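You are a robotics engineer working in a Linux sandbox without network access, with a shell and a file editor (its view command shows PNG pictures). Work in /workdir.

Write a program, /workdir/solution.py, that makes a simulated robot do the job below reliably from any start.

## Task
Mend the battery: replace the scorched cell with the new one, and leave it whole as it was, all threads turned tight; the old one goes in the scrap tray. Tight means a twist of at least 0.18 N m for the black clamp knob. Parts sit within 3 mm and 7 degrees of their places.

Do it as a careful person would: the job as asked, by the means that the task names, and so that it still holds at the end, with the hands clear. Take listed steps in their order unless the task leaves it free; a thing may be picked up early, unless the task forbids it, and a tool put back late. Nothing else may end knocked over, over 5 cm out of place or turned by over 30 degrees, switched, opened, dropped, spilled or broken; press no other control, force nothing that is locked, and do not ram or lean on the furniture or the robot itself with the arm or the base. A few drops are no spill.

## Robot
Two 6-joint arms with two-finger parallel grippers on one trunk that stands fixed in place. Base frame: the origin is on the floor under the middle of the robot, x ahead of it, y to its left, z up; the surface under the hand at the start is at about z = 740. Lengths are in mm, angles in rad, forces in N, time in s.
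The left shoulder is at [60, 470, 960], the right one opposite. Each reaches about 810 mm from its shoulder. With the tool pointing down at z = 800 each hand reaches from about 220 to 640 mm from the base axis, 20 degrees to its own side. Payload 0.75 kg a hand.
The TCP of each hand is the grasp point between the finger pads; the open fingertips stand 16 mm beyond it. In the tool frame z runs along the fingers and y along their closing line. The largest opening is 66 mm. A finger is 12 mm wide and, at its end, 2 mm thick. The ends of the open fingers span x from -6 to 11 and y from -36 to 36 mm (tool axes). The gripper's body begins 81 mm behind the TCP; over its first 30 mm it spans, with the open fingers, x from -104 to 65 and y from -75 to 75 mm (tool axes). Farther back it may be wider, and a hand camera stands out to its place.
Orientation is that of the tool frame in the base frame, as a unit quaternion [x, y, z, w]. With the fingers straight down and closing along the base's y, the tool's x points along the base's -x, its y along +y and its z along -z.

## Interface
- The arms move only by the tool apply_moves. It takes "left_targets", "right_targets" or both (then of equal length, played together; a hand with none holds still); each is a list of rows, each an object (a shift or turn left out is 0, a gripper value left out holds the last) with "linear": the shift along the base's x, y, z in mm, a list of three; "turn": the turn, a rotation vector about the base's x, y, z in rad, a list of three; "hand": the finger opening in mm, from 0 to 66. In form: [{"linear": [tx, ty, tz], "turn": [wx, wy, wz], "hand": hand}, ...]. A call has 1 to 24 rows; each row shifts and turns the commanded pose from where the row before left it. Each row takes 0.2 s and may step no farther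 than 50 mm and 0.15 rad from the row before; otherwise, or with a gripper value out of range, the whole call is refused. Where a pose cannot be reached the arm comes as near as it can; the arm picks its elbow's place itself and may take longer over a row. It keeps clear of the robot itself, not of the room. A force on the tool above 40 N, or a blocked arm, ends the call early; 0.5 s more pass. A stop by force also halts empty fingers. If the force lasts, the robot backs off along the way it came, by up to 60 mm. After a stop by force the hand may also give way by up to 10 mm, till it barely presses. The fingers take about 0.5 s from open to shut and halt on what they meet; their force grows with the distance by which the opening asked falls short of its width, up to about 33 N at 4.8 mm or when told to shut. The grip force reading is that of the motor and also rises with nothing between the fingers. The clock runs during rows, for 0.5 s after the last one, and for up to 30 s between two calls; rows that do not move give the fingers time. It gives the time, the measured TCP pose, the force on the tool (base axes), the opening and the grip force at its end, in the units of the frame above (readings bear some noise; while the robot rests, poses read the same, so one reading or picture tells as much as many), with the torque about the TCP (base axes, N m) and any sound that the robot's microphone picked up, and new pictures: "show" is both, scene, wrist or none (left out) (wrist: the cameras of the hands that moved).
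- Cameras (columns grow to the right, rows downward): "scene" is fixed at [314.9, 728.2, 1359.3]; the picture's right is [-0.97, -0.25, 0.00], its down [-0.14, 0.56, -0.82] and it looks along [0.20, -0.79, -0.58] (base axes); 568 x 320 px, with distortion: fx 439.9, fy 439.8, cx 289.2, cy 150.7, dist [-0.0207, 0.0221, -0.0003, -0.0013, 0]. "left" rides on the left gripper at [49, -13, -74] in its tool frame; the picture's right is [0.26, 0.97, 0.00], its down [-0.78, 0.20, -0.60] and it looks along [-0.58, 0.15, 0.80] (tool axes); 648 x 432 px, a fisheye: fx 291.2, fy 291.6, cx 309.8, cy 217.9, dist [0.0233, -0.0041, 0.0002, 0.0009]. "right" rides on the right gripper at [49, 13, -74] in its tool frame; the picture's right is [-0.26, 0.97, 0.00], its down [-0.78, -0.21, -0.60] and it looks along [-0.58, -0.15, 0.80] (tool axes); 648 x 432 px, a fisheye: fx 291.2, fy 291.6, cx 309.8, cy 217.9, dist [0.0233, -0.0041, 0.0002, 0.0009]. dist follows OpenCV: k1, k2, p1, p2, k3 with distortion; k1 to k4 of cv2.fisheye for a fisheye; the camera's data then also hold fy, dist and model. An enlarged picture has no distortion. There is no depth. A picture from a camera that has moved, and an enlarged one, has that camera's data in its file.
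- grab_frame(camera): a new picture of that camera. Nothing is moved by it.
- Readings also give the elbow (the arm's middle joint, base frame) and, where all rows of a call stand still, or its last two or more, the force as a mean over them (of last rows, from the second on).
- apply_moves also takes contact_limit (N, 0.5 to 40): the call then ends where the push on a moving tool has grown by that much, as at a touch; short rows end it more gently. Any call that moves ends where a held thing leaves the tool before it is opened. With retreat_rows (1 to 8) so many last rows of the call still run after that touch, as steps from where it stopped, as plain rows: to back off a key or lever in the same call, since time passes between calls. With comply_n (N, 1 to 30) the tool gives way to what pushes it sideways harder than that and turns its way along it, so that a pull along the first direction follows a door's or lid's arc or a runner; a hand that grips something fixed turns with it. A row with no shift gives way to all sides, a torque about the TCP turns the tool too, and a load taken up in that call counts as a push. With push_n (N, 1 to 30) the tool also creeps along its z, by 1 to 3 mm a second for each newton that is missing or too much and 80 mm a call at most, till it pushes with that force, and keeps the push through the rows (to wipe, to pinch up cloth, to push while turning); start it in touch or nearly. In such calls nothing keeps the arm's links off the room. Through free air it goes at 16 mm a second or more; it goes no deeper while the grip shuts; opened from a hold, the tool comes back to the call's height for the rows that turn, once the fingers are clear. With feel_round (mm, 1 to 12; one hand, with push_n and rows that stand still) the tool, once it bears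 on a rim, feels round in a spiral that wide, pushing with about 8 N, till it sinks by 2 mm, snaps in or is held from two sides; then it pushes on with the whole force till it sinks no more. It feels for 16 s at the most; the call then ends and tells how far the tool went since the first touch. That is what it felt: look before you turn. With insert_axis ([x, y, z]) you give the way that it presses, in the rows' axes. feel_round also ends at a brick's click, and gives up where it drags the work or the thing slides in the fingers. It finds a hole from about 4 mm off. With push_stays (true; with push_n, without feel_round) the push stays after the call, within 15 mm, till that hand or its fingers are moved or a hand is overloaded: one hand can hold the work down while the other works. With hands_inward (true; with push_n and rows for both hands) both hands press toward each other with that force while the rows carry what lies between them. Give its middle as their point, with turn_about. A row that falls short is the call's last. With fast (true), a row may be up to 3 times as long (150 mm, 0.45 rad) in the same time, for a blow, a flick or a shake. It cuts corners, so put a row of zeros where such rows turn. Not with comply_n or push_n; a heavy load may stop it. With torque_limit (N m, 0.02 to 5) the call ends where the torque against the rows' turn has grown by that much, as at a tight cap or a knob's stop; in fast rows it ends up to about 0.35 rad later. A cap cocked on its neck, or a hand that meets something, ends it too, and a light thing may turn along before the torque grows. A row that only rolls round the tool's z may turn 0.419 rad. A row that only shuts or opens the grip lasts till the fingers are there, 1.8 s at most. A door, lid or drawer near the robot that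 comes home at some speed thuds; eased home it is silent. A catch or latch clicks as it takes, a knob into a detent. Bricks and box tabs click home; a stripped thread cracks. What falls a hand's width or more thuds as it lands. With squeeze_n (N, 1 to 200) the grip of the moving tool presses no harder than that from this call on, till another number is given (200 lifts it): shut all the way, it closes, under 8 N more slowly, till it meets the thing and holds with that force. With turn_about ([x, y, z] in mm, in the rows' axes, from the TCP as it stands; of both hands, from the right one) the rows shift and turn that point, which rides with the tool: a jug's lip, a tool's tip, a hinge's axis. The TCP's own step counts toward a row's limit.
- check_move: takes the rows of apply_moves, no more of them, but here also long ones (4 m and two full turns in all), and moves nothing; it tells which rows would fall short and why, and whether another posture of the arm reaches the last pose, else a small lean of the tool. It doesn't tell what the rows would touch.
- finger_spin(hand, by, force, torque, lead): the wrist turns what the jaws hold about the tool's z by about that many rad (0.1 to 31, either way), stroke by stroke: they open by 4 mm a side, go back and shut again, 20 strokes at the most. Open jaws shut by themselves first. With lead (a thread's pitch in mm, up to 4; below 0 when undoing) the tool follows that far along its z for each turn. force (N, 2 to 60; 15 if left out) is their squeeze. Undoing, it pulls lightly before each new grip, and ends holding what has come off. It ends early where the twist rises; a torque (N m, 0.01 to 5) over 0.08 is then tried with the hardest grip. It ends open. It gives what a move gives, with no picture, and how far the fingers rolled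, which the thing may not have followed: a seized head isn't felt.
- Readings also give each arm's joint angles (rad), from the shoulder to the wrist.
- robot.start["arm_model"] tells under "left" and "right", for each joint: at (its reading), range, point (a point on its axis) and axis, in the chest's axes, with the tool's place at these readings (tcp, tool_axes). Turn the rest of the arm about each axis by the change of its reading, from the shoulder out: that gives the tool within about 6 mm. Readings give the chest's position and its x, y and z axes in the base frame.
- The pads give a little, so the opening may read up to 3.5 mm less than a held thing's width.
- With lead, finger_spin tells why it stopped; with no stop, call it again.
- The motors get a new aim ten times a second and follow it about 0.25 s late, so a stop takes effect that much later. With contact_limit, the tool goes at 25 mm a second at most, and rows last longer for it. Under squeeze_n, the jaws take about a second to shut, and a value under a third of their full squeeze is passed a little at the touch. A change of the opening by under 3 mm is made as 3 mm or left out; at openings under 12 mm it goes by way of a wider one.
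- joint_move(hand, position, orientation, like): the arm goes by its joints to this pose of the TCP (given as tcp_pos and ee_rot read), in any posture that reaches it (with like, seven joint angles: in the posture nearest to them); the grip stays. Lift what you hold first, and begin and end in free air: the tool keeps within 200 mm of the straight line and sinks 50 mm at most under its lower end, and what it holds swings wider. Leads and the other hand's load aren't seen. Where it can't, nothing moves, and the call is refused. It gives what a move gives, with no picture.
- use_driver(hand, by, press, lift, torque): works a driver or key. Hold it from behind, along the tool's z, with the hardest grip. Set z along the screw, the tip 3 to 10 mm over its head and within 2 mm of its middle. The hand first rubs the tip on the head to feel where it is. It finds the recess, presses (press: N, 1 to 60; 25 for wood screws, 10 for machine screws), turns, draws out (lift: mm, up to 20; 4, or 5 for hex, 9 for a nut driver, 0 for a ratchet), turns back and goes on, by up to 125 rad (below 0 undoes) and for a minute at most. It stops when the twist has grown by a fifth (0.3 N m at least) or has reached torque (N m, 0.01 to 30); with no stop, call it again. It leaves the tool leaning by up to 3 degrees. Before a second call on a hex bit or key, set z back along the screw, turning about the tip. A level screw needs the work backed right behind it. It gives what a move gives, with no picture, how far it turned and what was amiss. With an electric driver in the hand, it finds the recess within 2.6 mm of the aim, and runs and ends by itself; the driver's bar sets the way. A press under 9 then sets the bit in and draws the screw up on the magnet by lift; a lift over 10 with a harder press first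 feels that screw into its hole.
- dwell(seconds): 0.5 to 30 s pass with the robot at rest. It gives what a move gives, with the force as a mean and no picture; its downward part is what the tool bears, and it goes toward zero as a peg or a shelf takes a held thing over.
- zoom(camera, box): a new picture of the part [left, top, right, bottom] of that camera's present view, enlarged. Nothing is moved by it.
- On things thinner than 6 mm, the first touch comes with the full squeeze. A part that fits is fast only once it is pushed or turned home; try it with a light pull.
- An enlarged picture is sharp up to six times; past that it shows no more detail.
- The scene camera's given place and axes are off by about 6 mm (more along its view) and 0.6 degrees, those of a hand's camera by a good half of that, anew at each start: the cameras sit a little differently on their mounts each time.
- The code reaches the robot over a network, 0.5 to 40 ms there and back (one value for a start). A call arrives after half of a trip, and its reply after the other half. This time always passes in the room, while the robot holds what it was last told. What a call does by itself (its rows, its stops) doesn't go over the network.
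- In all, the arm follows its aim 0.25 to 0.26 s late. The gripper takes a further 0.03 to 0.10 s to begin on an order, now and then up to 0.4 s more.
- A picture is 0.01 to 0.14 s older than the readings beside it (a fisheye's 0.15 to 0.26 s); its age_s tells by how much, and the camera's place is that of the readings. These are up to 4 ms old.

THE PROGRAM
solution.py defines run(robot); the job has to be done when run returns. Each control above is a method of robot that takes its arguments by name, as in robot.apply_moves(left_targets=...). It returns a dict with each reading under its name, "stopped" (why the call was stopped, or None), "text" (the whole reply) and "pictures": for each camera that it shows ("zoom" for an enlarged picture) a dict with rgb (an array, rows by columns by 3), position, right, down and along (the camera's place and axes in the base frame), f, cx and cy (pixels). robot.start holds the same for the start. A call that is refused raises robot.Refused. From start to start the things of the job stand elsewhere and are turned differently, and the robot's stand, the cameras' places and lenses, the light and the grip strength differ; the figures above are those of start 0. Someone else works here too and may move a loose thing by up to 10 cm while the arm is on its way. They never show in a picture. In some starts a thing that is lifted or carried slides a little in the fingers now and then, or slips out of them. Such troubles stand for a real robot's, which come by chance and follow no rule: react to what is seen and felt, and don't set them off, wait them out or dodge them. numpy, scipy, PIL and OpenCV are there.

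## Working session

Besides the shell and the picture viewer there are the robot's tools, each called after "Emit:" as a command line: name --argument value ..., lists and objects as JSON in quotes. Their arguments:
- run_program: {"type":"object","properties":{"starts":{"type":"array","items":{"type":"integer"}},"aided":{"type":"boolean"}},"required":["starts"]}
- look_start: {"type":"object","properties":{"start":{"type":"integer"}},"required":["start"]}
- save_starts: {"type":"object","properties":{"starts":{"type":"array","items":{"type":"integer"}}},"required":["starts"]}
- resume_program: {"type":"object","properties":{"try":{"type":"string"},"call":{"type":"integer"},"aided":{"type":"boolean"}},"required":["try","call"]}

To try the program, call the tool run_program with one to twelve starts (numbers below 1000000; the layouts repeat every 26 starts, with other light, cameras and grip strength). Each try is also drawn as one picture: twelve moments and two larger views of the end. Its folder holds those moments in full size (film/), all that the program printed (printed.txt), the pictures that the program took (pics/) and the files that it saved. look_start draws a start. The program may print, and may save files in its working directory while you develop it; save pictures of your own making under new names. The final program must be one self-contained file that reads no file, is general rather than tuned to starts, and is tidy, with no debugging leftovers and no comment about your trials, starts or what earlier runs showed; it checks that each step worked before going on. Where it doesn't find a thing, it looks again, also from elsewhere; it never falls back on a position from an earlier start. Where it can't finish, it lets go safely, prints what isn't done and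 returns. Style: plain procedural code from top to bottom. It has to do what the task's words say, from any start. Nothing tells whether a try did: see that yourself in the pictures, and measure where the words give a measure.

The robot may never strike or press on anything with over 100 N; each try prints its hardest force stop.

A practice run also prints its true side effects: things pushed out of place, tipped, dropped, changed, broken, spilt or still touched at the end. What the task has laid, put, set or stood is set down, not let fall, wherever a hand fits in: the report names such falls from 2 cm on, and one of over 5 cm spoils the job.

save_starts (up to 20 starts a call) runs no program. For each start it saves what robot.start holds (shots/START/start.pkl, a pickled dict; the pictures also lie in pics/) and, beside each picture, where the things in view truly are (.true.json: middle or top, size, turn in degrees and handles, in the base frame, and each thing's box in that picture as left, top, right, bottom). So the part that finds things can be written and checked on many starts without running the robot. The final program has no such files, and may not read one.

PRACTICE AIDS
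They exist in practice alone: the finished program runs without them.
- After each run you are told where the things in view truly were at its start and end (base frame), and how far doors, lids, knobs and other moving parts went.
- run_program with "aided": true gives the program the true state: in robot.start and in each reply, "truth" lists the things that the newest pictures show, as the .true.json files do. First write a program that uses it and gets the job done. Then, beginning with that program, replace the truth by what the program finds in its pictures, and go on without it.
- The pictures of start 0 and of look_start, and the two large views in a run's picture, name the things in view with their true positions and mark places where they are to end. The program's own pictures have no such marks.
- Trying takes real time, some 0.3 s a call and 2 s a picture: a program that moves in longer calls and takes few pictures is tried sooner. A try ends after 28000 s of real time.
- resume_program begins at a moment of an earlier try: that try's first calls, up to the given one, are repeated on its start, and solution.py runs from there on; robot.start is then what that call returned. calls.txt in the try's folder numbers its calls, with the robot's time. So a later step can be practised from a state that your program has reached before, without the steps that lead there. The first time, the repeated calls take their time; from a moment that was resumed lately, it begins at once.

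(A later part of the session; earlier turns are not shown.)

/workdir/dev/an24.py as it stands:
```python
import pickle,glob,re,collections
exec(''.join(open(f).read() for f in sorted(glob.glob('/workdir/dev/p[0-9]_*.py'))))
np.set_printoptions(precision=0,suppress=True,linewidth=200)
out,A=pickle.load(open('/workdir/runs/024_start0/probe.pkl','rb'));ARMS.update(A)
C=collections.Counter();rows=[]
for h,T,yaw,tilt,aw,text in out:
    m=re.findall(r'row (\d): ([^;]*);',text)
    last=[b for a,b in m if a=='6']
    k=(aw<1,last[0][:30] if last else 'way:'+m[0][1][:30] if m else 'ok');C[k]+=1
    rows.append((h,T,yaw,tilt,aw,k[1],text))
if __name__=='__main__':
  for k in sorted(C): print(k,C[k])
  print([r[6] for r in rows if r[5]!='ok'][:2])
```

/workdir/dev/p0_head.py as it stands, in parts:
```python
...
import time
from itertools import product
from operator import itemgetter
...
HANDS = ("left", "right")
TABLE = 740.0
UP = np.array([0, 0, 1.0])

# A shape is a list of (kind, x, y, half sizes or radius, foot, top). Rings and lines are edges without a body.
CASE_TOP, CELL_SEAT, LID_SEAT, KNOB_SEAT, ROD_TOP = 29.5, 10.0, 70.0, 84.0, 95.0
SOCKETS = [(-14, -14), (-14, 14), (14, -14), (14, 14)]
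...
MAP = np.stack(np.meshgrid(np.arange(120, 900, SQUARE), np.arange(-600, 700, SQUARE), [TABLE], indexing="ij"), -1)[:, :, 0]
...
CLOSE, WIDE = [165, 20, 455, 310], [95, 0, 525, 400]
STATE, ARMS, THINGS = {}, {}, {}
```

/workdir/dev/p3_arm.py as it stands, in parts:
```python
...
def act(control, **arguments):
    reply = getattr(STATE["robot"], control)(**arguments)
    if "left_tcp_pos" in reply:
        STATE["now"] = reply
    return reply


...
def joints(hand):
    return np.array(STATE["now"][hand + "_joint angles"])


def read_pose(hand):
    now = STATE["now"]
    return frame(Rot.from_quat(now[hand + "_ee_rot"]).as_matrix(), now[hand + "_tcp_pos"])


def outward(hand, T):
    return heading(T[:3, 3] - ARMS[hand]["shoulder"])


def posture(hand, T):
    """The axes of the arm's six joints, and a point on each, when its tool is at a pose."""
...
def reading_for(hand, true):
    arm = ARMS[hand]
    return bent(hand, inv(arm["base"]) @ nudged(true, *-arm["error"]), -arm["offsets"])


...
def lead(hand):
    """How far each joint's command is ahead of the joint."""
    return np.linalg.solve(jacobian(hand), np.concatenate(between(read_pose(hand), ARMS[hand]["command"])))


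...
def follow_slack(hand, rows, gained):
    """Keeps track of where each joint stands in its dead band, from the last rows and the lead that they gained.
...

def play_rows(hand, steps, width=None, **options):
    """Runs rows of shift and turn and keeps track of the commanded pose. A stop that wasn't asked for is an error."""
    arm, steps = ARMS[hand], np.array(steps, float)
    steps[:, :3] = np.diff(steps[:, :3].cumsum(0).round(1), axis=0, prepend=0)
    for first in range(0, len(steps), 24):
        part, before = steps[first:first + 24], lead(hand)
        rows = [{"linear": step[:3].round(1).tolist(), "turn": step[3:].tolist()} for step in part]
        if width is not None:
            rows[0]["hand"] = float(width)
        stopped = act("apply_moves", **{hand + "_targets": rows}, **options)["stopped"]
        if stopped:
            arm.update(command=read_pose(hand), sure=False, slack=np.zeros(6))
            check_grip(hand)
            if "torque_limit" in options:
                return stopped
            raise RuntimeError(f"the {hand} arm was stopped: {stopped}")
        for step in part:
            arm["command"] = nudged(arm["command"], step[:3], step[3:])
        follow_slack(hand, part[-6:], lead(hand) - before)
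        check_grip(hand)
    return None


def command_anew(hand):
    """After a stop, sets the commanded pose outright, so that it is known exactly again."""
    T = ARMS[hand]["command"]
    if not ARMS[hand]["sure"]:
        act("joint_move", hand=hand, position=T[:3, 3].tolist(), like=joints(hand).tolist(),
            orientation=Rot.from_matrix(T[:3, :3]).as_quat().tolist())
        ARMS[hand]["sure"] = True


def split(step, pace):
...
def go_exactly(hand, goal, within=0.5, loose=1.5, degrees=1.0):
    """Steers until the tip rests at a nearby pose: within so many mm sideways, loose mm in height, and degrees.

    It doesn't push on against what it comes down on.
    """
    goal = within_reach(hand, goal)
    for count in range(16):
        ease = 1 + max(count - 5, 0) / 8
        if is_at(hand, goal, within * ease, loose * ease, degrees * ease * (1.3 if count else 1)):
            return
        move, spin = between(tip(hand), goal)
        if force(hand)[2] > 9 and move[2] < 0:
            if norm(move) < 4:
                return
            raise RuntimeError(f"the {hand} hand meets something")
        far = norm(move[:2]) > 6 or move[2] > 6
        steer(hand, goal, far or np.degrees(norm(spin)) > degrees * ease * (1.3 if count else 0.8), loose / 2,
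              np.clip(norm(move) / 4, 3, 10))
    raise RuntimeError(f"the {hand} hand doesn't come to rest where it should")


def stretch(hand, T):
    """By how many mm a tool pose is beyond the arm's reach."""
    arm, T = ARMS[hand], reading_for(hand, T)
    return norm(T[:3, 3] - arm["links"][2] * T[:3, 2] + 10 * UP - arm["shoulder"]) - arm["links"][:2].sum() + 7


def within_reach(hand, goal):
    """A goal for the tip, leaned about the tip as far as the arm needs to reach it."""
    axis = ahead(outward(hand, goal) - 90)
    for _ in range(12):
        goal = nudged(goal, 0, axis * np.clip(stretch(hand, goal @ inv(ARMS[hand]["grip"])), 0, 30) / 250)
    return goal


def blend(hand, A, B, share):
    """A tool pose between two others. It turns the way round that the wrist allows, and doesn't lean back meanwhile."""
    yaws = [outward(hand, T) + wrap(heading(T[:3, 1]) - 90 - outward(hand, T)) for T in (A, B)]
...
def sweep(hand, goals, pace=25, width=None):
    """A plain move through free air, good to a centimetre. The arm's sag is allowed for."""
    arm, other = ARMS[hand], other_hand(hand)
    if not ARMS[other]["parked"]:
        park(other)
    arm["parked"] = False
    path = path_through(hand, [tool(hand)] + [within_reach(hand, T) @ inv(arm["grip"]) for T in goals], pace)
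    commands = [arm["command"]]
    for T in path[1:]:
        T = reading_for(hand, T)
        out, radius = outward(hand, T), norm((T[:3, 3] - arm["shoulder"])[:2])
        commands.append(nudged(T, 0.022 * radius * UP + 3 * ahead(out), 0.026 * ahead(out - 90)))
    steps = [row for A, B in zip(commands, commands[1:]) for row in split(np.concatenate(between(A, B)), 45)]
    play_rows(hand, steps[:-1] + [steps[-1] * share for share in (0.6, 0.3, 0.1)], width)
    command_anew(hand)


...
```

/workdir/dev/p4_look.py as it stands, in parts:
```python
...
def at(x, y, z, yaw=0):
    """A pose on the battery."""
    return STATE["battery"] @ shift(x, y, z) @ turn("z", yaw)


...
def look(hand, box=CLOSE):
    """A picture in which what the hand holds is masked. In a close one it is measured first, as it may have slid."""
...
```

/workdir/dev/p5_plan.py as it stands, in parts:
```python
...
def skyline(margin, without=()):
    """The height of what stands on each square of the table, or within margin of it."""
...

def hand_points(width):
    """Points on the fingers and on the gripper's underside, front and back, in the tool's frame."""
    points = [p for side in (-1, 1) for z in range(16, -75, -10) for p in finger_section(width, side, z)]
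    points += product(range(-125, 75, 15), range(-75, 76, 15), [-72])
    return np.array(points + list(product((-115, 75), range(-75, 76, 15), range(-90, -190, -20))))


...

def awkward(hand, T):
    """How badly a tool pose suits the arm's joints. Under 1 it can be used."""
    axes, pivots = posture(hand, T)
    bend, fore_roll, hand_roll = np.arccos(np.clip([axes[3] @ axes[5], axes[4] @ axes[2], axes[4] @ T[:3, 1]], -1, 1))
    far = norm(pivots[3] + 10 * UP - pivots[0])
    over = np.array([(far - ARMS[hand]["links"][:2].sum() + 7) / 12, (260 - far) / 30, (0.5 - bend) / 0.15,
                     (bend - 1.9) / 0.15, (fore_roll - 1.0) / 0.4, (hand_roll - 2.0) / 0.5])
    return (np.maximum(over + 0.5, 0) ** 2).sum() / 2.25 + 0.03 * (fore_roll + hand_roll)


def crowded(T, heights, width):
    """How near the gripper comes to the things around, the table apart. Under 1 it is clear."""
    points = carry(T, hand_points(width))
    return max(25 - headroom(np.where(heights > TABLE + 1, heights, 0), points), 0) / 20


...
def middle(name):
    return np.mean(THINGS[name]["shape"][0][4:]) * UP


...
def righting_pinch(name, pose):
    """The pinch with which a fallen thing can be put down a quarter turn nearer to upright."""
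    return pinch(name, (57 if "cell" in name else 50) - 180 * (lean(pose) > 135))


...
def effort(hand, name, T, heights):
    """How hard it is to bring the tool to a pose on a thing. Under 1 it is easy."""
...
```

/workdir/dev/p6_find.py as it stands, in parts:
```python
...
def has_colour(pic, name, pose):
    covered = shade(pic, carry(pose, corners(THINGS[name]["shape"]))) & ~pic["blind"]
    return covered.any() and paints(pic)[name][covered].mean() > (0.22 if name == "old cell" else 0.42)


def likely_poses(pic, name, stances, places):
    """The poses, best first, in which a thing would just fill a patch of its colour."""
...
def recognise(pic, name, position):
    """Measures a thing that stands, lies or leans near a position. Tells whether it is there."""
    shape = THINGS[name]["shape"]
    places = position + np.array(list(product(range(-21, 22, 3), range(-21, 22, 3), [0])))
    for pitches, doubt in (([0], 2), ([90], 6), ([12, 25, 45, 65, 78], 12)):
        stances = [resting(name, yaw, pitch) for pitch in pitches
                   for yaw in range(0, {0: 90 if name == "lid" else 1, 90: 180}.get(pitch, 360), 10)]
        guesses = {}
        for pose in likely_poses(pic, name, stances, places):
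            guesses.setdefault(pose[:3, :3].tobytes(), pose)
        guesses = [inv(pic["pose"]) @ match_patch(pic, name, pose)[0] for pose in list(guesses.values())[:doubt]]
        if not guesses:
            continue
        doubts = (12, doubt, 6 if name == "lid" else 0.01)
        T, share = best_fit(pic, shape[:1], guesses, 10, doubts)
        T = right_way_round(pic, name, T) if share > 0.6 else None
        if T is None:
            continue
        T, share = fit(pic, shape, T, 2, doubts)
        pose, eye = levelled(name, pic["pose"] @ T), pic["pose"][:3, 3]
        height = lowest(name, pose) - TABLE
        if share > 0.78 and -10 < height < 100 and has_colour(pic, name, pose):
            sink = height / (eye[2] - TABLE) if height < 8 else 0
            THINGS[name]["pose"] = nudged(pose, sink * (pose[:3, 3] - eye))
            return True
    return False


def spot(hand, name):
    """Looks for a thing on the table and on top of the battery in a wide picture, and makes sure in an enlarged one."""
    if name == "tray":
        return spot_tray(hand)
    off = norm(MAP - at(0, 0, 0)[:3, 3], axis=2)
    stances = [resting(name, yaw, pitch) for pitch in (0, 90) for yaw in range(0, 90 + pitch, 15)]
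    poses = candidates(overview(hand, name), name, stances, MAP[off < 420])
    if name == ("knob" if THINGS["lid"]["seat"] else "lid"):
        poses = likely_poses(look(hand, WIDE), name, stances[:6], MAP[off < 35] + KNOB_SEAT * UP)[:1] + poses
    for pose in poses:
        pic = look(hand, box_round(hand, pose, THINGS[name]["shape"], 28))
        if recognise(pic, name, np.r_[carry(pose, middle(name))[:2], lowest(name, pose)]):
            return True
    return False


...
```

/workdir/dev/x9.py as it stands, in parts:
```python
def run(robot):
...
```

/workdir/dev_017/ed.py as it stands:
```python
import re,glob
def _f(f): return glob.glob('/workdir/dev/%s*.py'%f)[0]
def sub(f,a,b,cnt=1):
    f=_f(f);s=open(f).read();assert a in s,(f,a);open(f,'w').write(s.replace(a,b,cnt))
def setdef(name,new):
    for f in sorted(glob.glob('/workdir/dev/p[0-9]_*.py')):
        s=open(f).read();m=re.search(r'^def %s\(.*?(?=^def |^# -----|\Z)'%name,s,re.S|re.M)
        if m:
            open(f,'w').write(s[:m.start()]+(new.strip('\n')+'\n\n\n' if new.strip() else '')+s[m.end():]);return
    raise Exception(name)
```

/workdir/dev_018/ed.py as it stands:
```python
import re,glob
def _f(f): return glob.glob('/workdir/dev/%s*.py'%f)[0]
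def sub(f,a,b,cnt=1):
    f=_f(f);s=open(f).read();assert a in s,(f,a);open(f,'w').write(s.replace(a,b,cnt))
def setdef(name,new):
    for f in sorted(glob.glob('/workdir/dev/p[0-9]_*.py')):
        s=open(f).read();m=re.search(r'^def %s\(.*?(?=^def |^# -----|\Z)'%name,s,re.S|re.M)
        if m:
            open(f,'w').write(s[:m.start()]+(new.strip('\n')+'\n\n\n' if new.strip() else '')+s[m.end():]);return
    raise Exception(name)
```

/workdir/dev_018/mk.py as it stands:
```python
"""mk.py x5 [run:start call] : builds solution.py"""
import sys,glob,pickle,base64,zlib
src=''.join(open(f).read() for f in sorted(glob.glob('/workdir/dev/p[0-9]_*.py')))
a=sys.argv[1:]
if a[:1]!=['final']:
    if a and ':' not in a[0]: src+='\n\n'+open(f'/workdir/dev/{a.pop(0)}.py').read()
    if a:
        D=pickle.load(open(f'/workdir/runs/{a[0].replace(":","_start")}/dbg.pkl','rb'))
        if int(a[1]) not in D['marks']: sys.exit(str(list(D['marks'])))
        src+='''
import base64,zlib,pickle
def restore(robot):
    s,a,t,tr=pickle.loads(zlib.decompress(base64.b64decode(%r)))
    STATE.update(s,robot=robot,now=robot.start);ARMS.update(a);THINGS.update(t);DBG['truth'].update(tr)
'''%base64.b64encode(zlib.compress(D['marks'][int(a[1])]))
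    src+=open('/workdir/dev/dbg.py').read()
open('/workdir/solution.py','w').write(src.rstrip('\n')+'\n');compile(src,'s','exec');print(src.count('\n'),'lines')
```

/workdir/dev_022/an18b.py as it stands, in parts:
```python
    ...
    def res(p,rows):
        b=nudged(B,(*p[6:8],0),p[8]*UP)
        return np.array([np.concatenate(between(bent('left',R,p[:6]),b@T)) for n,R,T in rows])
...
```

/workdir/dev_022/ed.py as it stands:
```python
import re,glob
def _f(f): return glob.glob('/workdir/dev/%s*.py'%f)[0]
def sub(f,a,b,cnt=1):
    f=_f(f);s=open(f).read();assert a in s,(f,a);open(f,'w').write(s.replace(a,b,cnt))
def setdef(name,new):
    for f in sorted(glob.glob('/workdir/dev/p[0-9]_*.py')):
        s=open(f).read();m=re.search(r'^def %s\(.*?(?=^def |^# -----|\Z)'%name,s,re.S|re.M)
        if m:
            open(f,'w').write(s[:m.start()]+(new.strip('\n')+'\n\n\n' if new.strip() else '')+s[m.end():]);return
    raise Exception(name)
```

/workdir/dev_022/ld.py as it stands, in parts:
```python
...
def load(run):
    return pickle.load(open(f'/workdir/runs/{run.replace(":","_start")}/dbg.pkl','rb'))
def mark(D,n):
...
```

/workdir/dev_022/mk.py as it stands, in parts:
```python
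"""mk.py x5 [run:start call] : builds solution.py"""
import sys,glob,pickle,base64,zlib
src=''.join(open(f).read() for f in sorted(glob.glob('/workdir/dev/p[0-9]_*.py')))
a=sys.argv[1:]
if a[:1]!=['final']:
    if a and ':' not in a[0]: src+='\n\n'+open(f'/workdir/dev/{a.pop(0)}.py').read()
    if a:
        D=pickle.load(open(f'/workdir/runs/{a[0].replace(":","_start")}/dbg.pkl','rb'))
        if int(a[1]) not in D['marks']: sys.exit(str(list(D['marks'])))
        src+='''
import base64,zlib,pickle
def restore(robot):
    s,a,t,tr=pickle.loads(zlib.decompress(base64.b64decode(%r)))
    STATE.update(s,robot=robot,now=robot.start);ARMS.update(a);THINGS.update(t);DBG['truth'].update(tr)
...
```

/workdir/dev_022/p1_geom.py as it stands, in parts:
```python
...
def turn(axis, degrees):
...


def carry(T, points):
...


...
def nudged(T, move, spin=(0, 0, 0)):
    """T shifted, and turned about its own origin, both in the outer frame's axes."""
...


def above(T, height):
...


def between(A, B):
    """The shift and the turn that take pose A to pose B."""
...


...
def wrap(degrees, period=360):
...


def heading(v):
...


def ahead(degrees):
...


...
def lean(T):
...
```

View /workdir/pics/m.png

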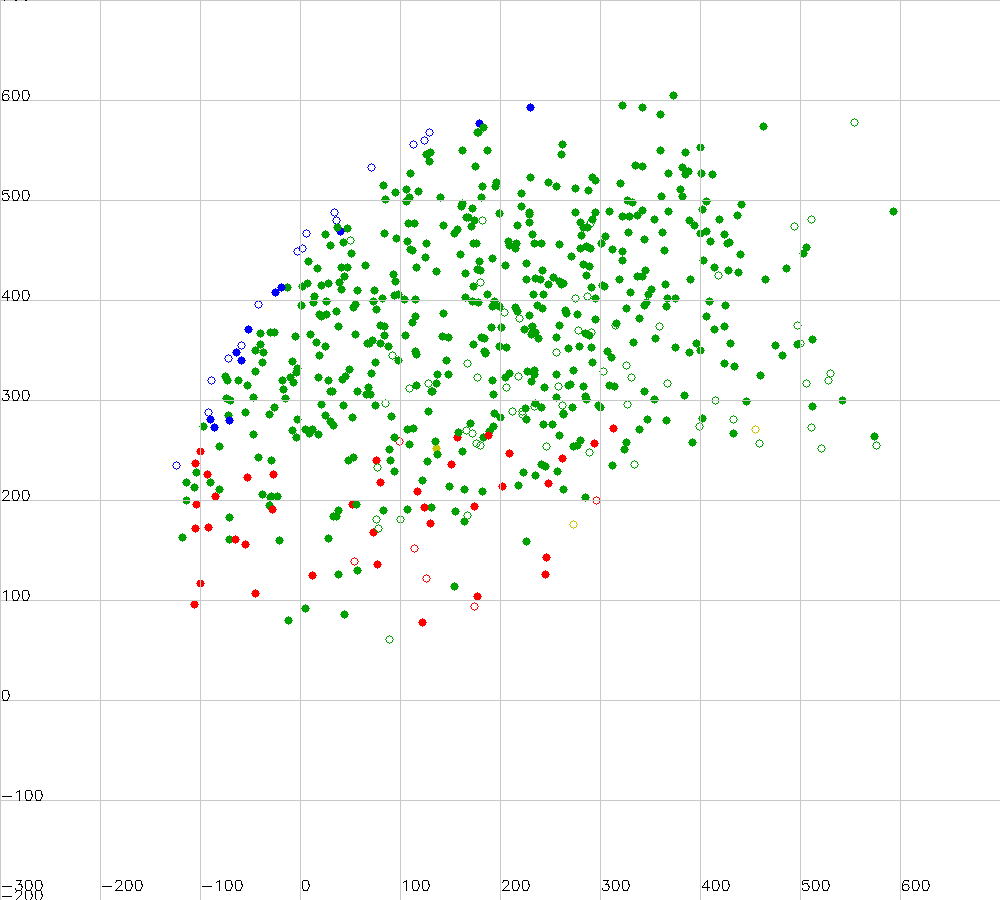

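```bash
cd /workdir/dev; cat > an24c.py <<'E'
from an24 import *
P=hand_points(66)
R=[r for r in rows if r[5]=='ok' or r[5].startswith('the arm')]
bad=np.array([r[5]!='ok' for r in R])
for nm,P in (('hand',hand_points(66)),('axis',np.array([(0,0,z) for z in range(16,-200,-10)])),('tcp',np.zeros((1,3)))):
  pts=np.array([carry(r[1],P) for r in R]);res=[]
  for X in range(0,330,10):
    for Z in range(600,1000,10):
        d=norm(np.maximum(pts[...,[0,2]]-[X,Z],0),axis=2).min(1)
        for t in range(2,160,4): res.append((((d<t)!=bad).sum(),(bad&(d>=t)).sum(),X,Z,t))
  print(nm,[tuple(map(int,r)) for r in sorted(res)[:8]])
for r in sorted(R,key=lambda r:r[1][0,3]):
    if r[5]!='ok': print(r[1][:3,3],(r[1][:3,2]*100),(r[1][:3,0]*100),re.findall(r'short by ([\d.]+)',r[6])[-1],end=' | ')
E
python3 an24c.py
```

```text
hand [(14, 4, 170, 800, 14), (14, 5, 180, 790, 10), (14, 5, 180, 810, 2), (14, 8, 190, 790, 2), (15, 1, 190, 810, 2), (15, 4, 170, 790, 18), (15, 4, 180, 800, 6), (15, 11, 160, 770, 30)]
axis [(21, 19, 200, 830, 14), (21, 19, 200, 840, 14), (22, 5, 230, 840, 6), (22, 19, 190, 830, 26), (22, 19, 210, 840, 6), (22, 20, 70, 770, 146), (22, 20, 70, 780, 146), (22, 20, 90, 780, 126)]
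tcp [(27, 13, 120, 750, 126), (27, 14, 140, 750, 106), (27, 19, 150, 800, 82), (27, 19, 170, 800, 62), (27, 19, 170, 810, 62), (27, 19, 190, 800, 42), (27, 19, 190, 810, 42), (27, 19, 190, 820, 42)]
[ 200. -350.  800.] [ 37. -52. -77.] [ 44. -62.  64.] 43.0 | [201. 262. 800.] [ 54.  44. -72.] [-56. -45. -69.] 43.0 | [201. 246. 800.] [ 49.  34. -80.] [65. 46. 60.] 42.0 | [202.  31. 800.] [-23. -35. -91.] [-51. -75.  42.] 61.0 | [ 202. -249.  765.] [  -7.   -0. -100.] [100.   2.  -7.] 28.0 | [ 204. -113.  800.] [   6.    6. -100.] [-72. -69.  -8.] 40.0 | [205. 146. 800.] [-21. -32. -93.] [-51. -77.  38.] 38.0 | [205. -91. 765.] [-17.  -7. -98.] [-90. -40.  18.] 36.0 | [206. -53. 800.] [ 25.   1. -97.] [97.  3. 25.] 24.0 | [206. -90. 800.] [ 41. -51. -76.] [-47.  59. -65.] 76.0 | [206. -51. 800.] [ -9.  21. -97.] [-40.  89.  23.] 61.0 | [208. 118. 800.] [   0.    0. -100.] [18. 98.  0.] 45.0 | [ 210. -329.  800.] [  8. -77. -63.] [  7. -62.  78.] 33.0 | [ 211. -122.  800.] [-13.  -9. -99.] [ 81.  56. -16.] 46.0 | [ 213. -111.  800.] [  9. -29. -95.] [ 28. -91.  30.] 40.0 | [ 217. -223.  765.] [-27.  45. -85.] [-44.  73.  53.] 31.0 | [225. -89. 800.] [   3.   -4. -100.] [ 63. -77.   5.] 23.0 | [225. 364. 800.] [ -8.  51. -86.] [-14.  85.  52.] 11.0 | [226. -20. 765.] [   0.    3. -100.] [  6. 100.   3.] 60.0 | [ 227. -127.  765.] [-19.  31. -93.] [ 49. -79. -36.] 37.0 | [ 227. -121.  800.] [ 75.   1. -66.] [66.  0. 75.] 25.0 | [227.  -3. 800.] [  3. -28. -96.] [  9. -96.  28.] 21.0 | [228.  72. 765.] [-17. -43. -89.] [ 33.  82. -46.] 37.0 | [ 229. -302.  800.] [ 44. -28. -86.] [ 72. -46.  52.] 18.0 | [232. 134. 800.] [ 68.  14. -72.] [-70. -15. -70.] 49.0 | [ 233. -127.  800.] [ 31. -18. -94.] [-81.  47. -35.] 15.0 | [235. -28. 800.] [ 16.  28. -95.] [46. 83. 33.] 24.0 | [ 237.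 -267.  765.] [ -9.  14. -99.] [ 56. -81. -17.] 6.0 | [241. -16. 765.] [ -9. -58. -81.] [ 12.  80. -59.] 33.0 | [ 242. -152.  765.] [ 61. -13. -78.] [-77.  16. -62.] 54.0 | [244. 105. 765.] [  4. -23. -97.] [-17.  96. -24.] 7.0 | [ 247. -110.  800.] [ 71. -33. -63.] [-57.  27. -78.] 63.0 | [ 247. -386.  765.] [ 24. -45. -86.] [ 41. -76.  51.] 19.0 | [ 252. -293.  765.] [ 20. -45. -87.] [ 34. -80.  49.] 13.0 | [255. -92. 765.] [ 39.  20. -90.] [-80. -40. -44.] 36.0 | [ 256. -107.  765.] [ 70.  -4. -71.] [71. -4. 70.] 59.0 | [263. -29. 800.] [ 51. -47. -72.] [ 53. -48.  69.] 26.0 | [ 280. -120.  765.] [ 72. -22. -65.] [ 63. -19.  76.] 43.0 | [304. -33. 765.] [ 83.  11. -55.] [-54.  -7. -84.] 32.0 | [ 305. -167.  765.] [ 77. -26. -58.] [-55.  19. -81.] 20.0 | [ 317. -115.  765.] [ 73.  -5. -68.] [68. -5. 73.] 59.0 | [317. 125. 765.] [ 61.  11. -78.] [77. 14. 62.] 50.0 | [320. 125. 800.] [ 76.  26. -60.] [57. 19. 80.] 24.0 | [332.  20. 800.] [ 71.  -4. -71.] [70. -4. 71.] 23.0 | 
```

```bash
cd /workdir/dev; python3 - <<'E'
from ed import *
sub('p3','''        stopped = act("apply_moves", **{hand + "_targets": rows}, **options)["stopped"]
        if stopped:''','''        reply = act("apply_moves", **{hand + "_targets": rows}, **options)
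        stopped = reply["stopped"]
        if stopped:''')
sub('p3','''        follow_slack(hand, part[-6:], lead(hand) - before)
''','''        if "out of reach" in reply["text"]:
            fall_short(hand)
        follow_slack(hand, part[-6:], lead(hand) - before)
''')
sub('p3','''def play_rows(''','''def fall_short(hand):
    """After rows that were out of reach, the commanded pose is in doubt. To be far off it is an error."""
    move, spin = between(read_pose(hand), ARMS[hand]["command"])
    ARMS[hand]["sure"] = False
    if norm(move) > 32 or norm(spin) > 0.25:
        ARMS[hand]["command"] = read_pose(hand)
        raise RuntimeError(f"the {hand} arm can't get there")


def play_rows(''')
setdef('command_anew','''def command_anew(hand):
    """Where the commanded pose is in doubt, sets it outright, so that it is known exactly again."""
    arm = ARMS[hand]
    if not arm["sure"]:
        T, arm["command"] = arm["command"], read_pose(hand)
        act("joint_move", hand=hand, position=T[:3, 3].tolist(), like=joints(hand).tolist(),
            orientation=Rot.from_matrix(T[:3, :3]).as_quat().tolist())
        arm.update(command=T, sure=True)
''')
setdef('within_reach','''def within_reach(hand, goal):
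    """A goal for the tip, leaned about the tip as far as the arm needs to reach it."""
    axis = ahead(outward(hand, goal) - 90)
    for _ in range(12):
        beyond = stretch(hand, goal @ inv(ARMS[hand]["grip"]))
        if beyond < 0.01:
            break
        goal = nudged(goal, 0, axis * min(beyond, 30) / 250)
    return goal
''')
sub('p3','''        T = reading_for(hand, T)
        out, radius''','''        T = reading_for(hand, within_reach(hand, T @ arm["grip"]) @ inv(arm["grip"]))
        out, radius''')
setdef('awkward','''def awkward(hand, T):
    """How badly a tool pose suits the arm's joints, and how near it is to the robot's stand. Under 1 it can be used."""
    axes, pivots = posture(hand, T)
    bend, fore_roll, hand_roll = np.arccos(np.clip([axes[3] @ axes[5], axes[4] @ axes[2], axes[4] @ T[:3, 1]], -1, 1))
    far, elbow = norm(pivots[3] + 10 * UP - pivots[0]), (pivots[2] - pivots[0])[2]
    room = (carry(T, hand_points(66))[:, ::2] - STAND).max(1).min()
    over = np.array([max((far - ARMS[hand]["links"][:2].sum() + 7) / 12, (60 - elbow) / 30), (260 - far) / 30, (15 - room) / 15,
                     (0.5 - bend) / 0.15, (bend - 1.9) / 0.15, (fore_roll - 1.0) / 0.4, (hand_roll - 2.0) / 0.5])
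    return (np.maximum(over + 0.5, 0) ** 2).sum() / 2.25 + 0.03 * (fore_roll + hand_roll)
''')
sub('p0','''UP = np.array([0, 0, 1.0])
''','''UP = np.array([0, 0, 1.0])
# How far forward and up the robot's stand keeps the gripper off.
STAND = (195, 815)
''')
sub('p0','from itertools','from functools import lru_cache\nfrom itertools')
sub('p5','def hand_points(','@lru_cache\ndef hand_points(')
sub('p6','''        if share > 0.78 and -10 < height < 100 and has_colour(pic, name, pose):''','''        on_battery = norm((carry(pose, middle(name)) - at(0, 0, 0)[:3, 3])[:2]) < 32
        if share > 0.78 and -10 < height < (100 if on_battery else 32) and has_colour(pic, name, pose):''')
sub('p6','''        poses = likely_poses(look(hand, WIDE), name, stances[:6], MAP[off < 35] + KNOB_SEAT * UP)[:1] + poses''','''        poses += likely_poses(look(hand, WIDE), name, stances[:6], MAP[off < 35] + KNOB_SEAT * UP)[:1]''')
E
sed -i 's/(?=^def |^# -----|\\Z)/(?=^def |^@|^# -----|\\Z)/' ed.py
cat > an24d.py <<'E'
from an24 import *
C=collections.Counter((bool(awkward(r[0],r[1])<1),r[5]) for r in rows);print(C)
for r in rows:
    if r[5]!='ok' and awkward(r[0],r[1])<1: print(r[5],round(awkward(r[0],r[1]),2),re.findall(r'short by ([^;]+)',r[6])[-1])
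E
python3 an24d.py; cd ..; python3 dev/mk.py x8 019:48 186
```

```text
Counter({(True, 'ok'): 468, (False, 'ok'): 85, (False, "the arm would meet the robot's"): 44, (False, 'joint 2 at its end (1 is at th'): 22, (True, 'joint 2 at its end (1 is at th'): 4, (False, "way:the arm would meet the robot's"): 3})
joint 2 at its end (1 is at th 0.86 5.0 mm and 0.017 rad
joint 2 at its end (1 is at th 0.98 4.0 mm and 0.017 rad
joint 2 at its end (1 is at th 0.96 4.0 mm and 0.0 rad
joint 2 at its end (1 is at th 0.99 3.0 mm and 0.0 rad
1876 lines
```

Emit:
resume_program --try "runs/019_start48" --call 186 --aided true

```text
start 48: the program ran to its end; ended at 2401 s after 1579 calls; force stops 0; side effects: none; picture: runs/025_start48/film.png
truly, at the start (base frame, mm): green cell middle [484.0, 69.0, 782.0], turned -90.0 degrees; green cell middle [484.0, 41.0, 782.0], turned -90.0 degrees; green cell middle [456.0, 69.0, 782.0], turned -90.0 degrees; new cell middle [403.0, 191.0, 772.0], turned -157.0 degrees; blue contact lid middle [470.0, 55.0, 817.0], turned -90.0 degrees; black clamp knob middle [470.0, 55.0, 832.0], turned -90.0 degrees; scorched cell middle [456.0, 41.0, 782.0], turned -90.0 degrees; scrap top [442.0, -115.0, 744.0], turned -85.0 degrees; battery case middle [470.0, 55.0, 790.0], turned -90.0 degrees; cell stand middle [490.0, 195.0, 750.0], turned -90.0 degrees; scrap tray middle [442.0, -115.0, 754.0], turned -85.0 degrees; blue blade fuse middle [468.0, 376.0, 758.0], turned -90.0 degrees; leaflet middle [680.0, 102.0, 873.0], turned -99.0 degrees; green terminal plug middle [520.0, 376.0, 757.0], turned -90.0 degrees; orange terminal plug middle [576.0, 376.0, 757.0], turned -90.0 degrees; brass contact ring middle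 [520.0, -270.0, 744.0], turned -90.0 degrees
truly, at the end (base frame, mm): green cell middle [484.0, 69.0, 782.0], turned -90.0 degrees; green cell middle [484.0, 41.0, 782.0], turned -90.0 degrees; green cell middle [456.0, 69.0, 782.0], turned -89.0 degrees; new cell middle [403.0, 191.0, 772.0], turned -157.0 degrees; blue contact lid middle [316.0, 163.0, 747.0], turned -112.0 degrees; black clamp knob middle [413.0, 282.0, 754.0], turned -60.0 degrees; scorched cell middle [423.0, -88.0, 776.0], turned 169.0 degrees; scrap top [442.0, -115.0, 744.0], turned -85.0 degrees; cell stand middle [490.0, 195.0, 750.0], turned -90.0 degrees; battery case middle [470.0, 55.0, 790.0], turned -90.0 degrees; blue blade fuse middle [468.0, 376.0, 758.0], turned -90.0 degrees; green terminal plug middle [520.0, 376.0, 757.0], turned -90.0 degrees; orange terminal plug middle [576.0, 376.0, 757.0], turned -90.0 degrees; green terminal plug middle [520.0, 428.0, 757.0], turned 90.0 degrees; slotted pad middle [520.0, 428.0, 747.0], turned -90.0 degrees; leaflet middle [680.0, 102.0, 873.0], turned -99.0 degrees
```

```bash
cd /workdir; dev/sm 025; W=150 dev/lg 025:48 '>>' 70 '^       st|^     fit|^     error|^  sight_battery|^  go_ex|^  rise|^  travel|take_bear|   battery'
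```

```text
== 025_start48/printed.txt
!! the lid has slipped out of the fingers
Mishap: the lid can't be got hold of.
!! True
!! the knob has slipped out of the fingers
Mishap: the knob can't be got hold of.
Mishap: the knob can't be got hold of.
Mishap: the knob can't be got hold of.
Mishap: the knob can't be got hold of.
Mishap: the knob can't be got hold of.
!! False
!! Traceback (most recent call last):
  File "solution.py", line 1872, in run
  File "solution.py", line 1793, in run
  File "solution.py", line 1849, in g
  File "solution.py", line 1400, in fetch
  File "solution.py", line 1849, in g
  File "solution.py", line 1336, in pick_up
  File "solution.py", line 1849, in g
  File "solution.py", line 914, in travel
  File "solution.py", line 590, in sweep
  File "solution.py", line 468, in play_rows
  File "solution.py", line 445, in fall_short
    raise RuntimeError(f"the {hand} arm can't get there")
RuntimeError: the left arm can't get there

>> fetch ['lid', 'left'] call 1 t 282.6 real 4
>> pick_up ['left', 'lid'] call 1 t 282.6 real 4
 lean 2 at [318. 115. 739.] tool yaw -31 tilt 2
 close_on ['lid'] 13+1 -> [-145.8 65.1 19.4] ax [-0.1 -0.6] yaw -84.3 F [2.1, -4.6, -0.3] Mz 0.04 w 55.4 lead [3 -17 -2 5 4 -5]
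!! the lid has slipped out of the fingers
>> recover ['left', 'lid'] call 19 t 309.4 real 40
>> find ['left', 'lid'] call 21 t 313.3 real 44
 spot ['lid'] 22+3 -> True [-88.7 58.1 159.3] ax [9.6 -10.6] yaw -48.3 F [4.9, -4.8, -0.6] Mz -0.05 w 66.0 lead [-4 -34 0 -2 -1 -2]
 at [290.49 63.3 753.92] -145 lean 180
>> fetch ['lid', 'left'] call 25 t 315.9 real 56
>> pick_up ['left', 'lid'] call 25 t 315.9 real 56
 lean 180 at [290. 63. 754.] tool yaw 5 tilt 0
 close_on ['lid'] 32+1 -> [-169.8 9.5 19.4] ax [0.2 -0.1] yaw -54.2 F [-2.0, 3.6, 2.0] Mz 0.11 w 55.4 lead [-1 -9 -15 -5 1 12]
>> put_aside ['left', 'left', 0] call 35 t 331.1 real 79
>> set_down ['left'] call 39 t 338.4 real 92
 lower [] 40+3 -> -0.03 [-110.3 45.2 14. ] ax [0.2 0.2] yaw -111.0 F [3.3, -4.7, 4.7] Mz 0.08 w 55.4 lead [5 -15 7 -4 -5 7]
 let_go [] 43+3 -> [-113.1 43.3 18.5] ax [-0.5 0.3] yaw -110.8 F [0.4, -1.8, -0.2] Mz 0.07 w 66.0 lead [5 -16 -1 -2 0 6]
>> pick_up ['left', 'lid'] call 48 t 350.3 real 112
 lean 180 at [351. 95. 754.] tool yaw -59 tilt 0
 close_on ['lid'] 56+1 -> [-111.6 41.3 20.6] ax [0.4 -0.1] yaw -111.2 F [-4.1, 5.1, 1.1] Mz -0.05 w 55.4 lead [-5 -9 -15 3 2 -5]
>> put_aside ['left', 'left', 0] call 59 t 364.0 real 134
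>> set_down ['left'] call 63 t 369.7 real 146
 lower [] 64+4 -> 0.04 [-111.3 45.1 14. ] ax [0.3 0.1] yaw -111.1 F [3.1, -2.0, 11.0] Mz -0.03 w 55.4 lead [-6 -8 12 -2 -17 -3]
 let_go [] 68+3 -> [-114.5 43.2 19.4] ax [0.3 -0. ] yaw -111.3 F [2.5, -1.7, 1.0] Mz -0.05 w 66.0 lead [-5 -16 4 0 -5 -4]
>> pick_up ['left', 'lid'] call 73 t 384.1 real 169
 lean 180 at [350. 94. 754.] tool yaw -60 tilt 0
 close_on ['lid'] 82+1 -> [-113.7 42.3 20.2] ax [-0.3 -0.2] yaw -110.9 F [3.0, -3.7, -0.7] Mz -0.01 w 55.4 lead [-5 -24 -4 0 0 -5]
>> put_aside ['left', 'left', 0] call 85 t 398.8 real 194
>> set_down ['left'] call 89 t 404.0 real 205
 lower [] 90+4 -> 0.4 [-111.1 45.4 14.4] ax [0.6 -0.6] yaw -111.1 F [3.2, -4.5, 8.0] Mz 0.05 w 55.4 lead [5 -10 9 -2 -11 3]
 let_go [] 94+3 -> [-113.7 44.5 18.8] ax [-0.2 -0.8] yaw -111.0 F [1.9, -1.9, 0.2] Mz 0.08 w 66.0 lead [4 -17 3 0 -4 2]
>> pick_up ['left', 'lid'] call 99 t 417.8 real 226
 lean 180 at [351. 94. 754.] tool yaw -60 tilt 0
 close_on ['lid'] 115+1 -> [-112.2 43.2 19.6] ax [-0.3 -0.2] yaw -111.0 F [3.4, -5.4, -0.5] Mz 0.11 w 55.4 lead [4 -28 -3 1 3 -1]
>> put_aside ['left', 'left', 0] call 118 t 440.4 real 258
>> set_down ['left'] call 122 t 447.0 real 273
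 lower [] 123+3 -> -0.33 [-189.3 -86.3 13.7] ax [0.5 -0.2] yaw -126.2 F [1.4, -5.3, 5.0] Mz 0.07 w 55.4 lead [5 -17 6 -3 -7 0]
 let_go [] 126+3 -> [-190.8 -87.3 18.3] ax [-0.1 -0.3] yaw -126.0 F [0.6, -2.0, 1.4] Mz 0.06 w 66.0 lead [4 -20 3 0 -3 -1]
>> pick_up ['left', 'lid'] call 131 t 459.1 real 288
 lean 180 at [270. -36. 753.] tool yaw -60 tilt 0
 close_on ['lid'] 139+1 -> [-191.3 -89.9 19.2] ax [-0.3 -0.5] yaw -126.0 F [-0.5, -3.6, 3.5] Mz 0.07 w 55.4 lead [5 -13 -3 -1 0 4]
>> put_aside ['left', 'left', 0] call 142 t 472.8 real 312
>> set_down ['left'] call 146 t 479.4 real 327
 lower [] 147+3 -> 0.39 [-112. 44.7 14.4] ax [0.7 -0.8] yaw -111.2 F [2.7, -3.3, 9.2] Mz 0.09 w 55.4 lead [7 -7 3 0 -5 1]
 let_go [] 150+3 -> [-113.6 43.6 19. ] ax [0.4 -1.7] yaw -111.0 F [1.5, -2.5, 0.9] Mz 0.07 w 66.0 lead [3 -15 -1 2 1 -2]
>> pick_up ['left', 'lid'] call 155 t 493.1 real 348
 lean 180 at [350. 93. 754.] tool yaw -60 tilt 0
 close_on ['lid'] 162+1 -> [-113.2 41.3 19.7] ax [0.6 -0.4] yaw -111.6 F [2.6, -1.6, 3.2] Mz -0.02 w 55.4 lead [-3 -9 -2 -3 1 -4]
>> put_aside ['left', 'left', 0] call 165 t 505.7 real 369
>> set_down ['left'] call 169 t 511.4 real 382
 lower [] 171+4 -> 0.72 [-110.7 44.7 14.7] ax [1.4 -0.9] yaw -111.3 F [3.7, -3.5, 5.8] Mz -0.04 w 55.4 lead [-6 -13 5 -5 -6 -4]
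 let_go [] 175+3 -> [-115.7 44.2 18.2] ax [1.2 -1.5] yaw -111.7 F [0.0, 0.2, 0.4] Mz -0.07 w 66.0 lead [-3 -15 -10 -4 4 -2]
>> pick_up ['left', 'lid'] call 180 t 527.3 real 406
 lean 180 at [350. 94. 754.] tool yaw -60 tilt 0
 close_on ['lid'] 193+1 -> [-111.5 41.9 20.1] ax [-0.3 -0.2] yaw -112.0 F [0.4, -2.1, -0.2] Mz 0.0 w 55.4 lead [3 -14 -15 -5 10 0]
>> put_aside ['left', 'left', 0] call 196 t 548.5 real 437
>> set_down ['left'] call 200 t 555.1 real 452
 lower [] 201+5 -> 0.12 [-188.7 -85.6 14.1] ax [0.8 -0.8] yaw -125.7 F [4.0, -6.7, 6.5] Mz -0.08 w 55.4 lead [-9 -10 1 -3 2 -7]
 let_go [] 206+3 -> [-195.5 -85.9 16.1] ax [-0.6 -0.2] yaw -125.7 F [2.0, -5.1, 0.6] Mz 0.01 w 66.0 lead [-3 -15 -9 0 5 0]
>> pick_up ['left', 'lid'] call 211 t 569.1 real 475
 lean 180 at [268. -34. 753.] tool yaw -60 tilt 50
 close_on ['lid'] 218+1 -> [-185.9 -81.5 19.4] ax [-25.5 -35.7] yaw -125.7 F [-2.0, 2.9, 2.9] Mz -0.02 w 55.4 lead [-3 -8 -18 -1 8 -5]
>> put_aside ['left', 'left', 0] call 221 t 583.0 real 499
>> set_down ['left'] call 226 t 596.4 real 531
 lower [] 227+3 -> 0.12 [-147.5 140.9 28.1] ax [-17.2 -54.7] yaw 72.5 F [0.9, -1.6, 5.6] Mz 0.05 w 55.4 lead [7 0 1 -5 -3 10]
 let_go [] 230+3 -> [-146.1 147.4 32.7] ax [-9.7 -35.3] yaw 72.9 F [1.4, -1.4, 0.9] Mz 0.03 w 66.0 lead [4 -6 -3 2 3 -1]
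>> pick_up ['left', 'lid'] call 235 t 609.4 real 552
 lean 90 at [317. 190. 768.] tool yaw -60 tilt 1
 close_on ['lid'] 246+1 -> [-149.7 133.1 38.9] ax [-0. -0.2] yaw -107.4 F [-3.1, 4.0, 1.6] Mz 0.01 w 55.4 lead [2 -9 -8 0 -6 1]
>> put_aside ['left', 'left', 0] call 249 t 632.4 real 586
```

```bash
cd /workdir/dev; grep -E "^   lean|^     at|Mishap|^!!|reach" ../runs/025_start48/printed.txt | sed 's/  */ /g' | cut -c1-120 | sed -n '13,40p;90,200p'; cat > pl.py <<'E'
import pickle,glob,sys
exec(''.join(open(f).read() for f in sorted(glob.glob('/workdir/dev/p[0-9]_*.py'))))
np.set_printoptions(precision=2,suppress=True,linewidth=200)
_D={}
def load(run,call):
    if run not in _D: _D[run]=pickle.load(open(f'/workdir/runs/{run.replace(":","_start")}/dbg.pkl','rb'))
    s,a,t,tr=pickle.loads(_D[run]['marks'][call]);STATE.update(s);ARMS.update(a);THINGS.update(t);return tr
def parts(hand,name,T,heights):
    c=carry(T, [(x, y, z) for x, z in ((-104, -81), (65, -74)) for y in (-75, 75)])[:, 2].min() - TABLE
    axes, pivots = posture(hand, above(T,30))
    a=np.arccos(np.clip([axes[3] @ axes[5], axes[4] @ axes[2], axes[4] @ T[:3, 1]], -1, 1))
    return f"{hand} yaw {wrap(heading(T[:3,1])-90-outward(hand,T)):.0f} eff {effort(hand,name,T,heights):.2f} awk {awkward(hand,above(T,30)):.2f} bend/fore/roll {a} far {norm(pivots[3]-pivots[0]):.0f} room {(carry(T, hand_points(66))[:, ::2] - STAND).max(1).min():.0f} crowd {crowded(T,heights,THINGS[name]['open']):.2f} clear {c:.0f}"
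def draw(H):
    im=cv2.applyColorMap(np.clip((H-TABLE)*2.5,0,255).astype(np.uint8),cv2.COLORMAP_VIRIDIS)[::-1,::-1]
    cv2.imwrite('/workdir/pics/m.png',cv2.resize(im,None,fx=3,fy=3,interpolation=0))
E
cat > t10.py <<'E'
from pl import *
for c in (25,48,235):
    load('025:48',c);p=THINGS['lid']['pose'];H=skyline(8,['lid']);print(p[:3,3],lean(p))
    for h in HANDS:
        for s in range(0,360,90): print(parts(h,'lid',p@turn('z',s)@righting_pinch('lid',p),H))
draw(H)
E
python3 t10.py
```

```text
 lean 90 at [320. 121. 767.] tool yaw -29 tilt 40
Mishap: the lid can't be got hold of.
 # 300 apply_moves None ['left hand out of reach, approached as far as the arm can: row 8 (row 8: joint 2 at its end (1 
 lean 0 at [494. 270. 740.] tool yaw -60 tilt 0
!! True
 lean 0 at [315. 14. 739.] tool yaw 11 tilt 0
!! the knob has slipped out of the fingers
 at [357.5 54.5 754.92] 176 lean 180
 lean 180 at [357. 54. 755.] tool yaw -22 tilt 10
 lean 180 at [357. 224. 757.] tool yaw -6 tilt 0
 lean 180 at [355. 225. 757.] tool yaw 6 tilt 0
 lean 180 at [355. 224. 757.] tool yaw -2 tilt 0
 lean 180 at [356. 225. 757.] tool yaw 0 tilt 0
 lean 180 at [354. 225. 757.] tool yaw -91 tilt 50
 # 483 apply_moves None ['left hand out of reach, approached as far as the arm can: row 2 (row 2: joint 2 at its end (1 
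 # 485 apply_moves None ['left hand out of reach, approached as far as the arm can: row 1 (row 1: joint 2 at its end (1 
 # 487 apply_moves None ['left hand out of reach, approached as far as the arm can: row 1 (row 1: joint 2 at its end (1 
 lean 90 at [273. 46. 754.] tool yaw -29 tilt 10
 lean 90 at [416. 279. 755.] tool yaw 60 tilt 0
 lean 90 at [415. 281. 755.] tool yaw 59 tilt 0
 lean 90 at [413. 281. 756.] tool yaw 59 tilt 0
Mishap: the knob can't be got hold of.
 lean 90 at [416. 278. 756.] tool yaw 60 tilt 0
 lean 90 at [415. 278. 756.] tool yaw 60 tilt 0
 lean 90 at [416. 278. 755.] tool yaw 59 tilt 0
 lean 90 at [414. 281. 756.] tool yaw 58 tilt 0
 lean 90 at [414. 282. 755.] tool yaw 59 tilt 0
 lean 90 at [412. 283. 755.] tool yaw 60 tilt 0
[290.49  63.3  753.92] 180.0
left yaw 96 eff 7.16 awk 6.92 bend/fore/roll [1.41 0.79 2.32] far 509 room -49 crowd 1.85 clear 16
left yaw 5 eff 20.60 awk 20.60 bend/fore/roll [0.49 2.93 3.04] far 312 room -43 crowd 0.00 clear 16
left yaw -86 eff 4.02 awk 0.66 bend/fore/roll [1.27 0.89 2.3 ] far 483 room 61 crowd 3.97 clear 16
left yaw -175 eff 13.76 awk 13.71 bend/fore/roll [2.37 0.07 3.05] far 628 room 45 crowd 1.20 clear 16
right yaw -32 eff 8.17 awk 7.96 bend/fore/roll [0.55 1.52 2.05] far 456 room -49 crowd 1.85 clear 16
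right yaw -123 eff 29.85 awk 29.85 bend/fore/roll [2.08 0.69 2.17] far 681 room -43 crowd 0.00 clear 16
right yaw 148 eff 56.63 awk 56.49 bend/fore/roll [2.28 0.45 2.54] far 722 room 61 crowd 3.97 clear 16
right yaw 58 eff 1.26 awk 0.40 bend/fore/roll [0.97 1.09 1.95] far 516 room 45 crowd 1.20 clear 16
[351.41  94.6  753.96] 180.0
left yaw -60 eff 4.01 awk 1.13 bend/fore/roll [0.93 1.22 2.3 ] far 421 room 83 crowd 3.85 clear 16
left yaw -150 eff 11.52 awk 10.35 bend/fore/roll [2.29 0.41 2.6 ] far 620 room 111 crowd 5.05 clear 16
left yaw 121 eff 1.61 awk 0.83 bend/fore/roll [1.81 0.6  2.39] far 574 room 18 crowd 1.38 clear 16
left yaw 31 eff 5.82 awk 5.82 bend/fore/roll [0.6  1.93 2.54] far 350 room -17 crowd 0.00 clear 16
right yaw -175 eff 135.13 awk 135.08 bend/fore/roll [2.39 0.08 3.03] far 795 room 83 crowd 3.85 clear 16
right yaw 96 eff 19.14 awk 18.46 bend/fore/roll [1.78 0.83 1.84] far 671 room 111 crowd 5.05 clear 16
right yaw 5 eff 9.45 awk 9.35 bend/fore/roll [0.11 2.09 2.17] far 479 room 18 crowd 1.38 clear 16
right yaw -85 eff 8.39 awk 8.39 bend/fore/roll [1.65 0.86 1.72] far 642 room -17 crowd 0.00 clear 16
[317.22 190.04 767.79] 90.0
left yaw 121 eff 99.00 awk 31.31 bend/fore/roll [2.67 1.74 2.05] far 570 room -17 crowd 1.36 clear -78
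left yaw -59 eff 99.00 awk 33.07 bend/fore/roll [2.85 0.38 1.93] far 615 room 52 crowd 7.18 clear -47
left yaw -59 eff 1.88 awk 1.17 bend/fore/roll [1.42 0.48 0.57] far 468 room -10 crowd 1.48 clear 28
left yaw 122 eff 99.00 awk 19.70 bend/fore/roll [1.64 1.37 1.27] far 408 room -75 crowd 0.00 clear -48
right yaw 3 eff 99.00 awk 51.28 bend/fore/roll [1.39 3.09 3.09] far 647 room -17 crowd 1.36 clear -78
right yaw -177 eff 99.00 awk 16.54 bend/fore/roll [1.22 1.66 2.86] far 614 room 52 crowd 7.18 clear -47
right yaw -177 eff 4.60 awk 4.35 bend/fore/roll [0.48 0.06 3.04] far 561 room -10 crowd 1.48 clear 28
right yaw 2 eff 99.00 awk 28.77 bend/fore/roll [1.15 1.8  2.64] far 597 room -75 crowd 0.00 clear -48
```

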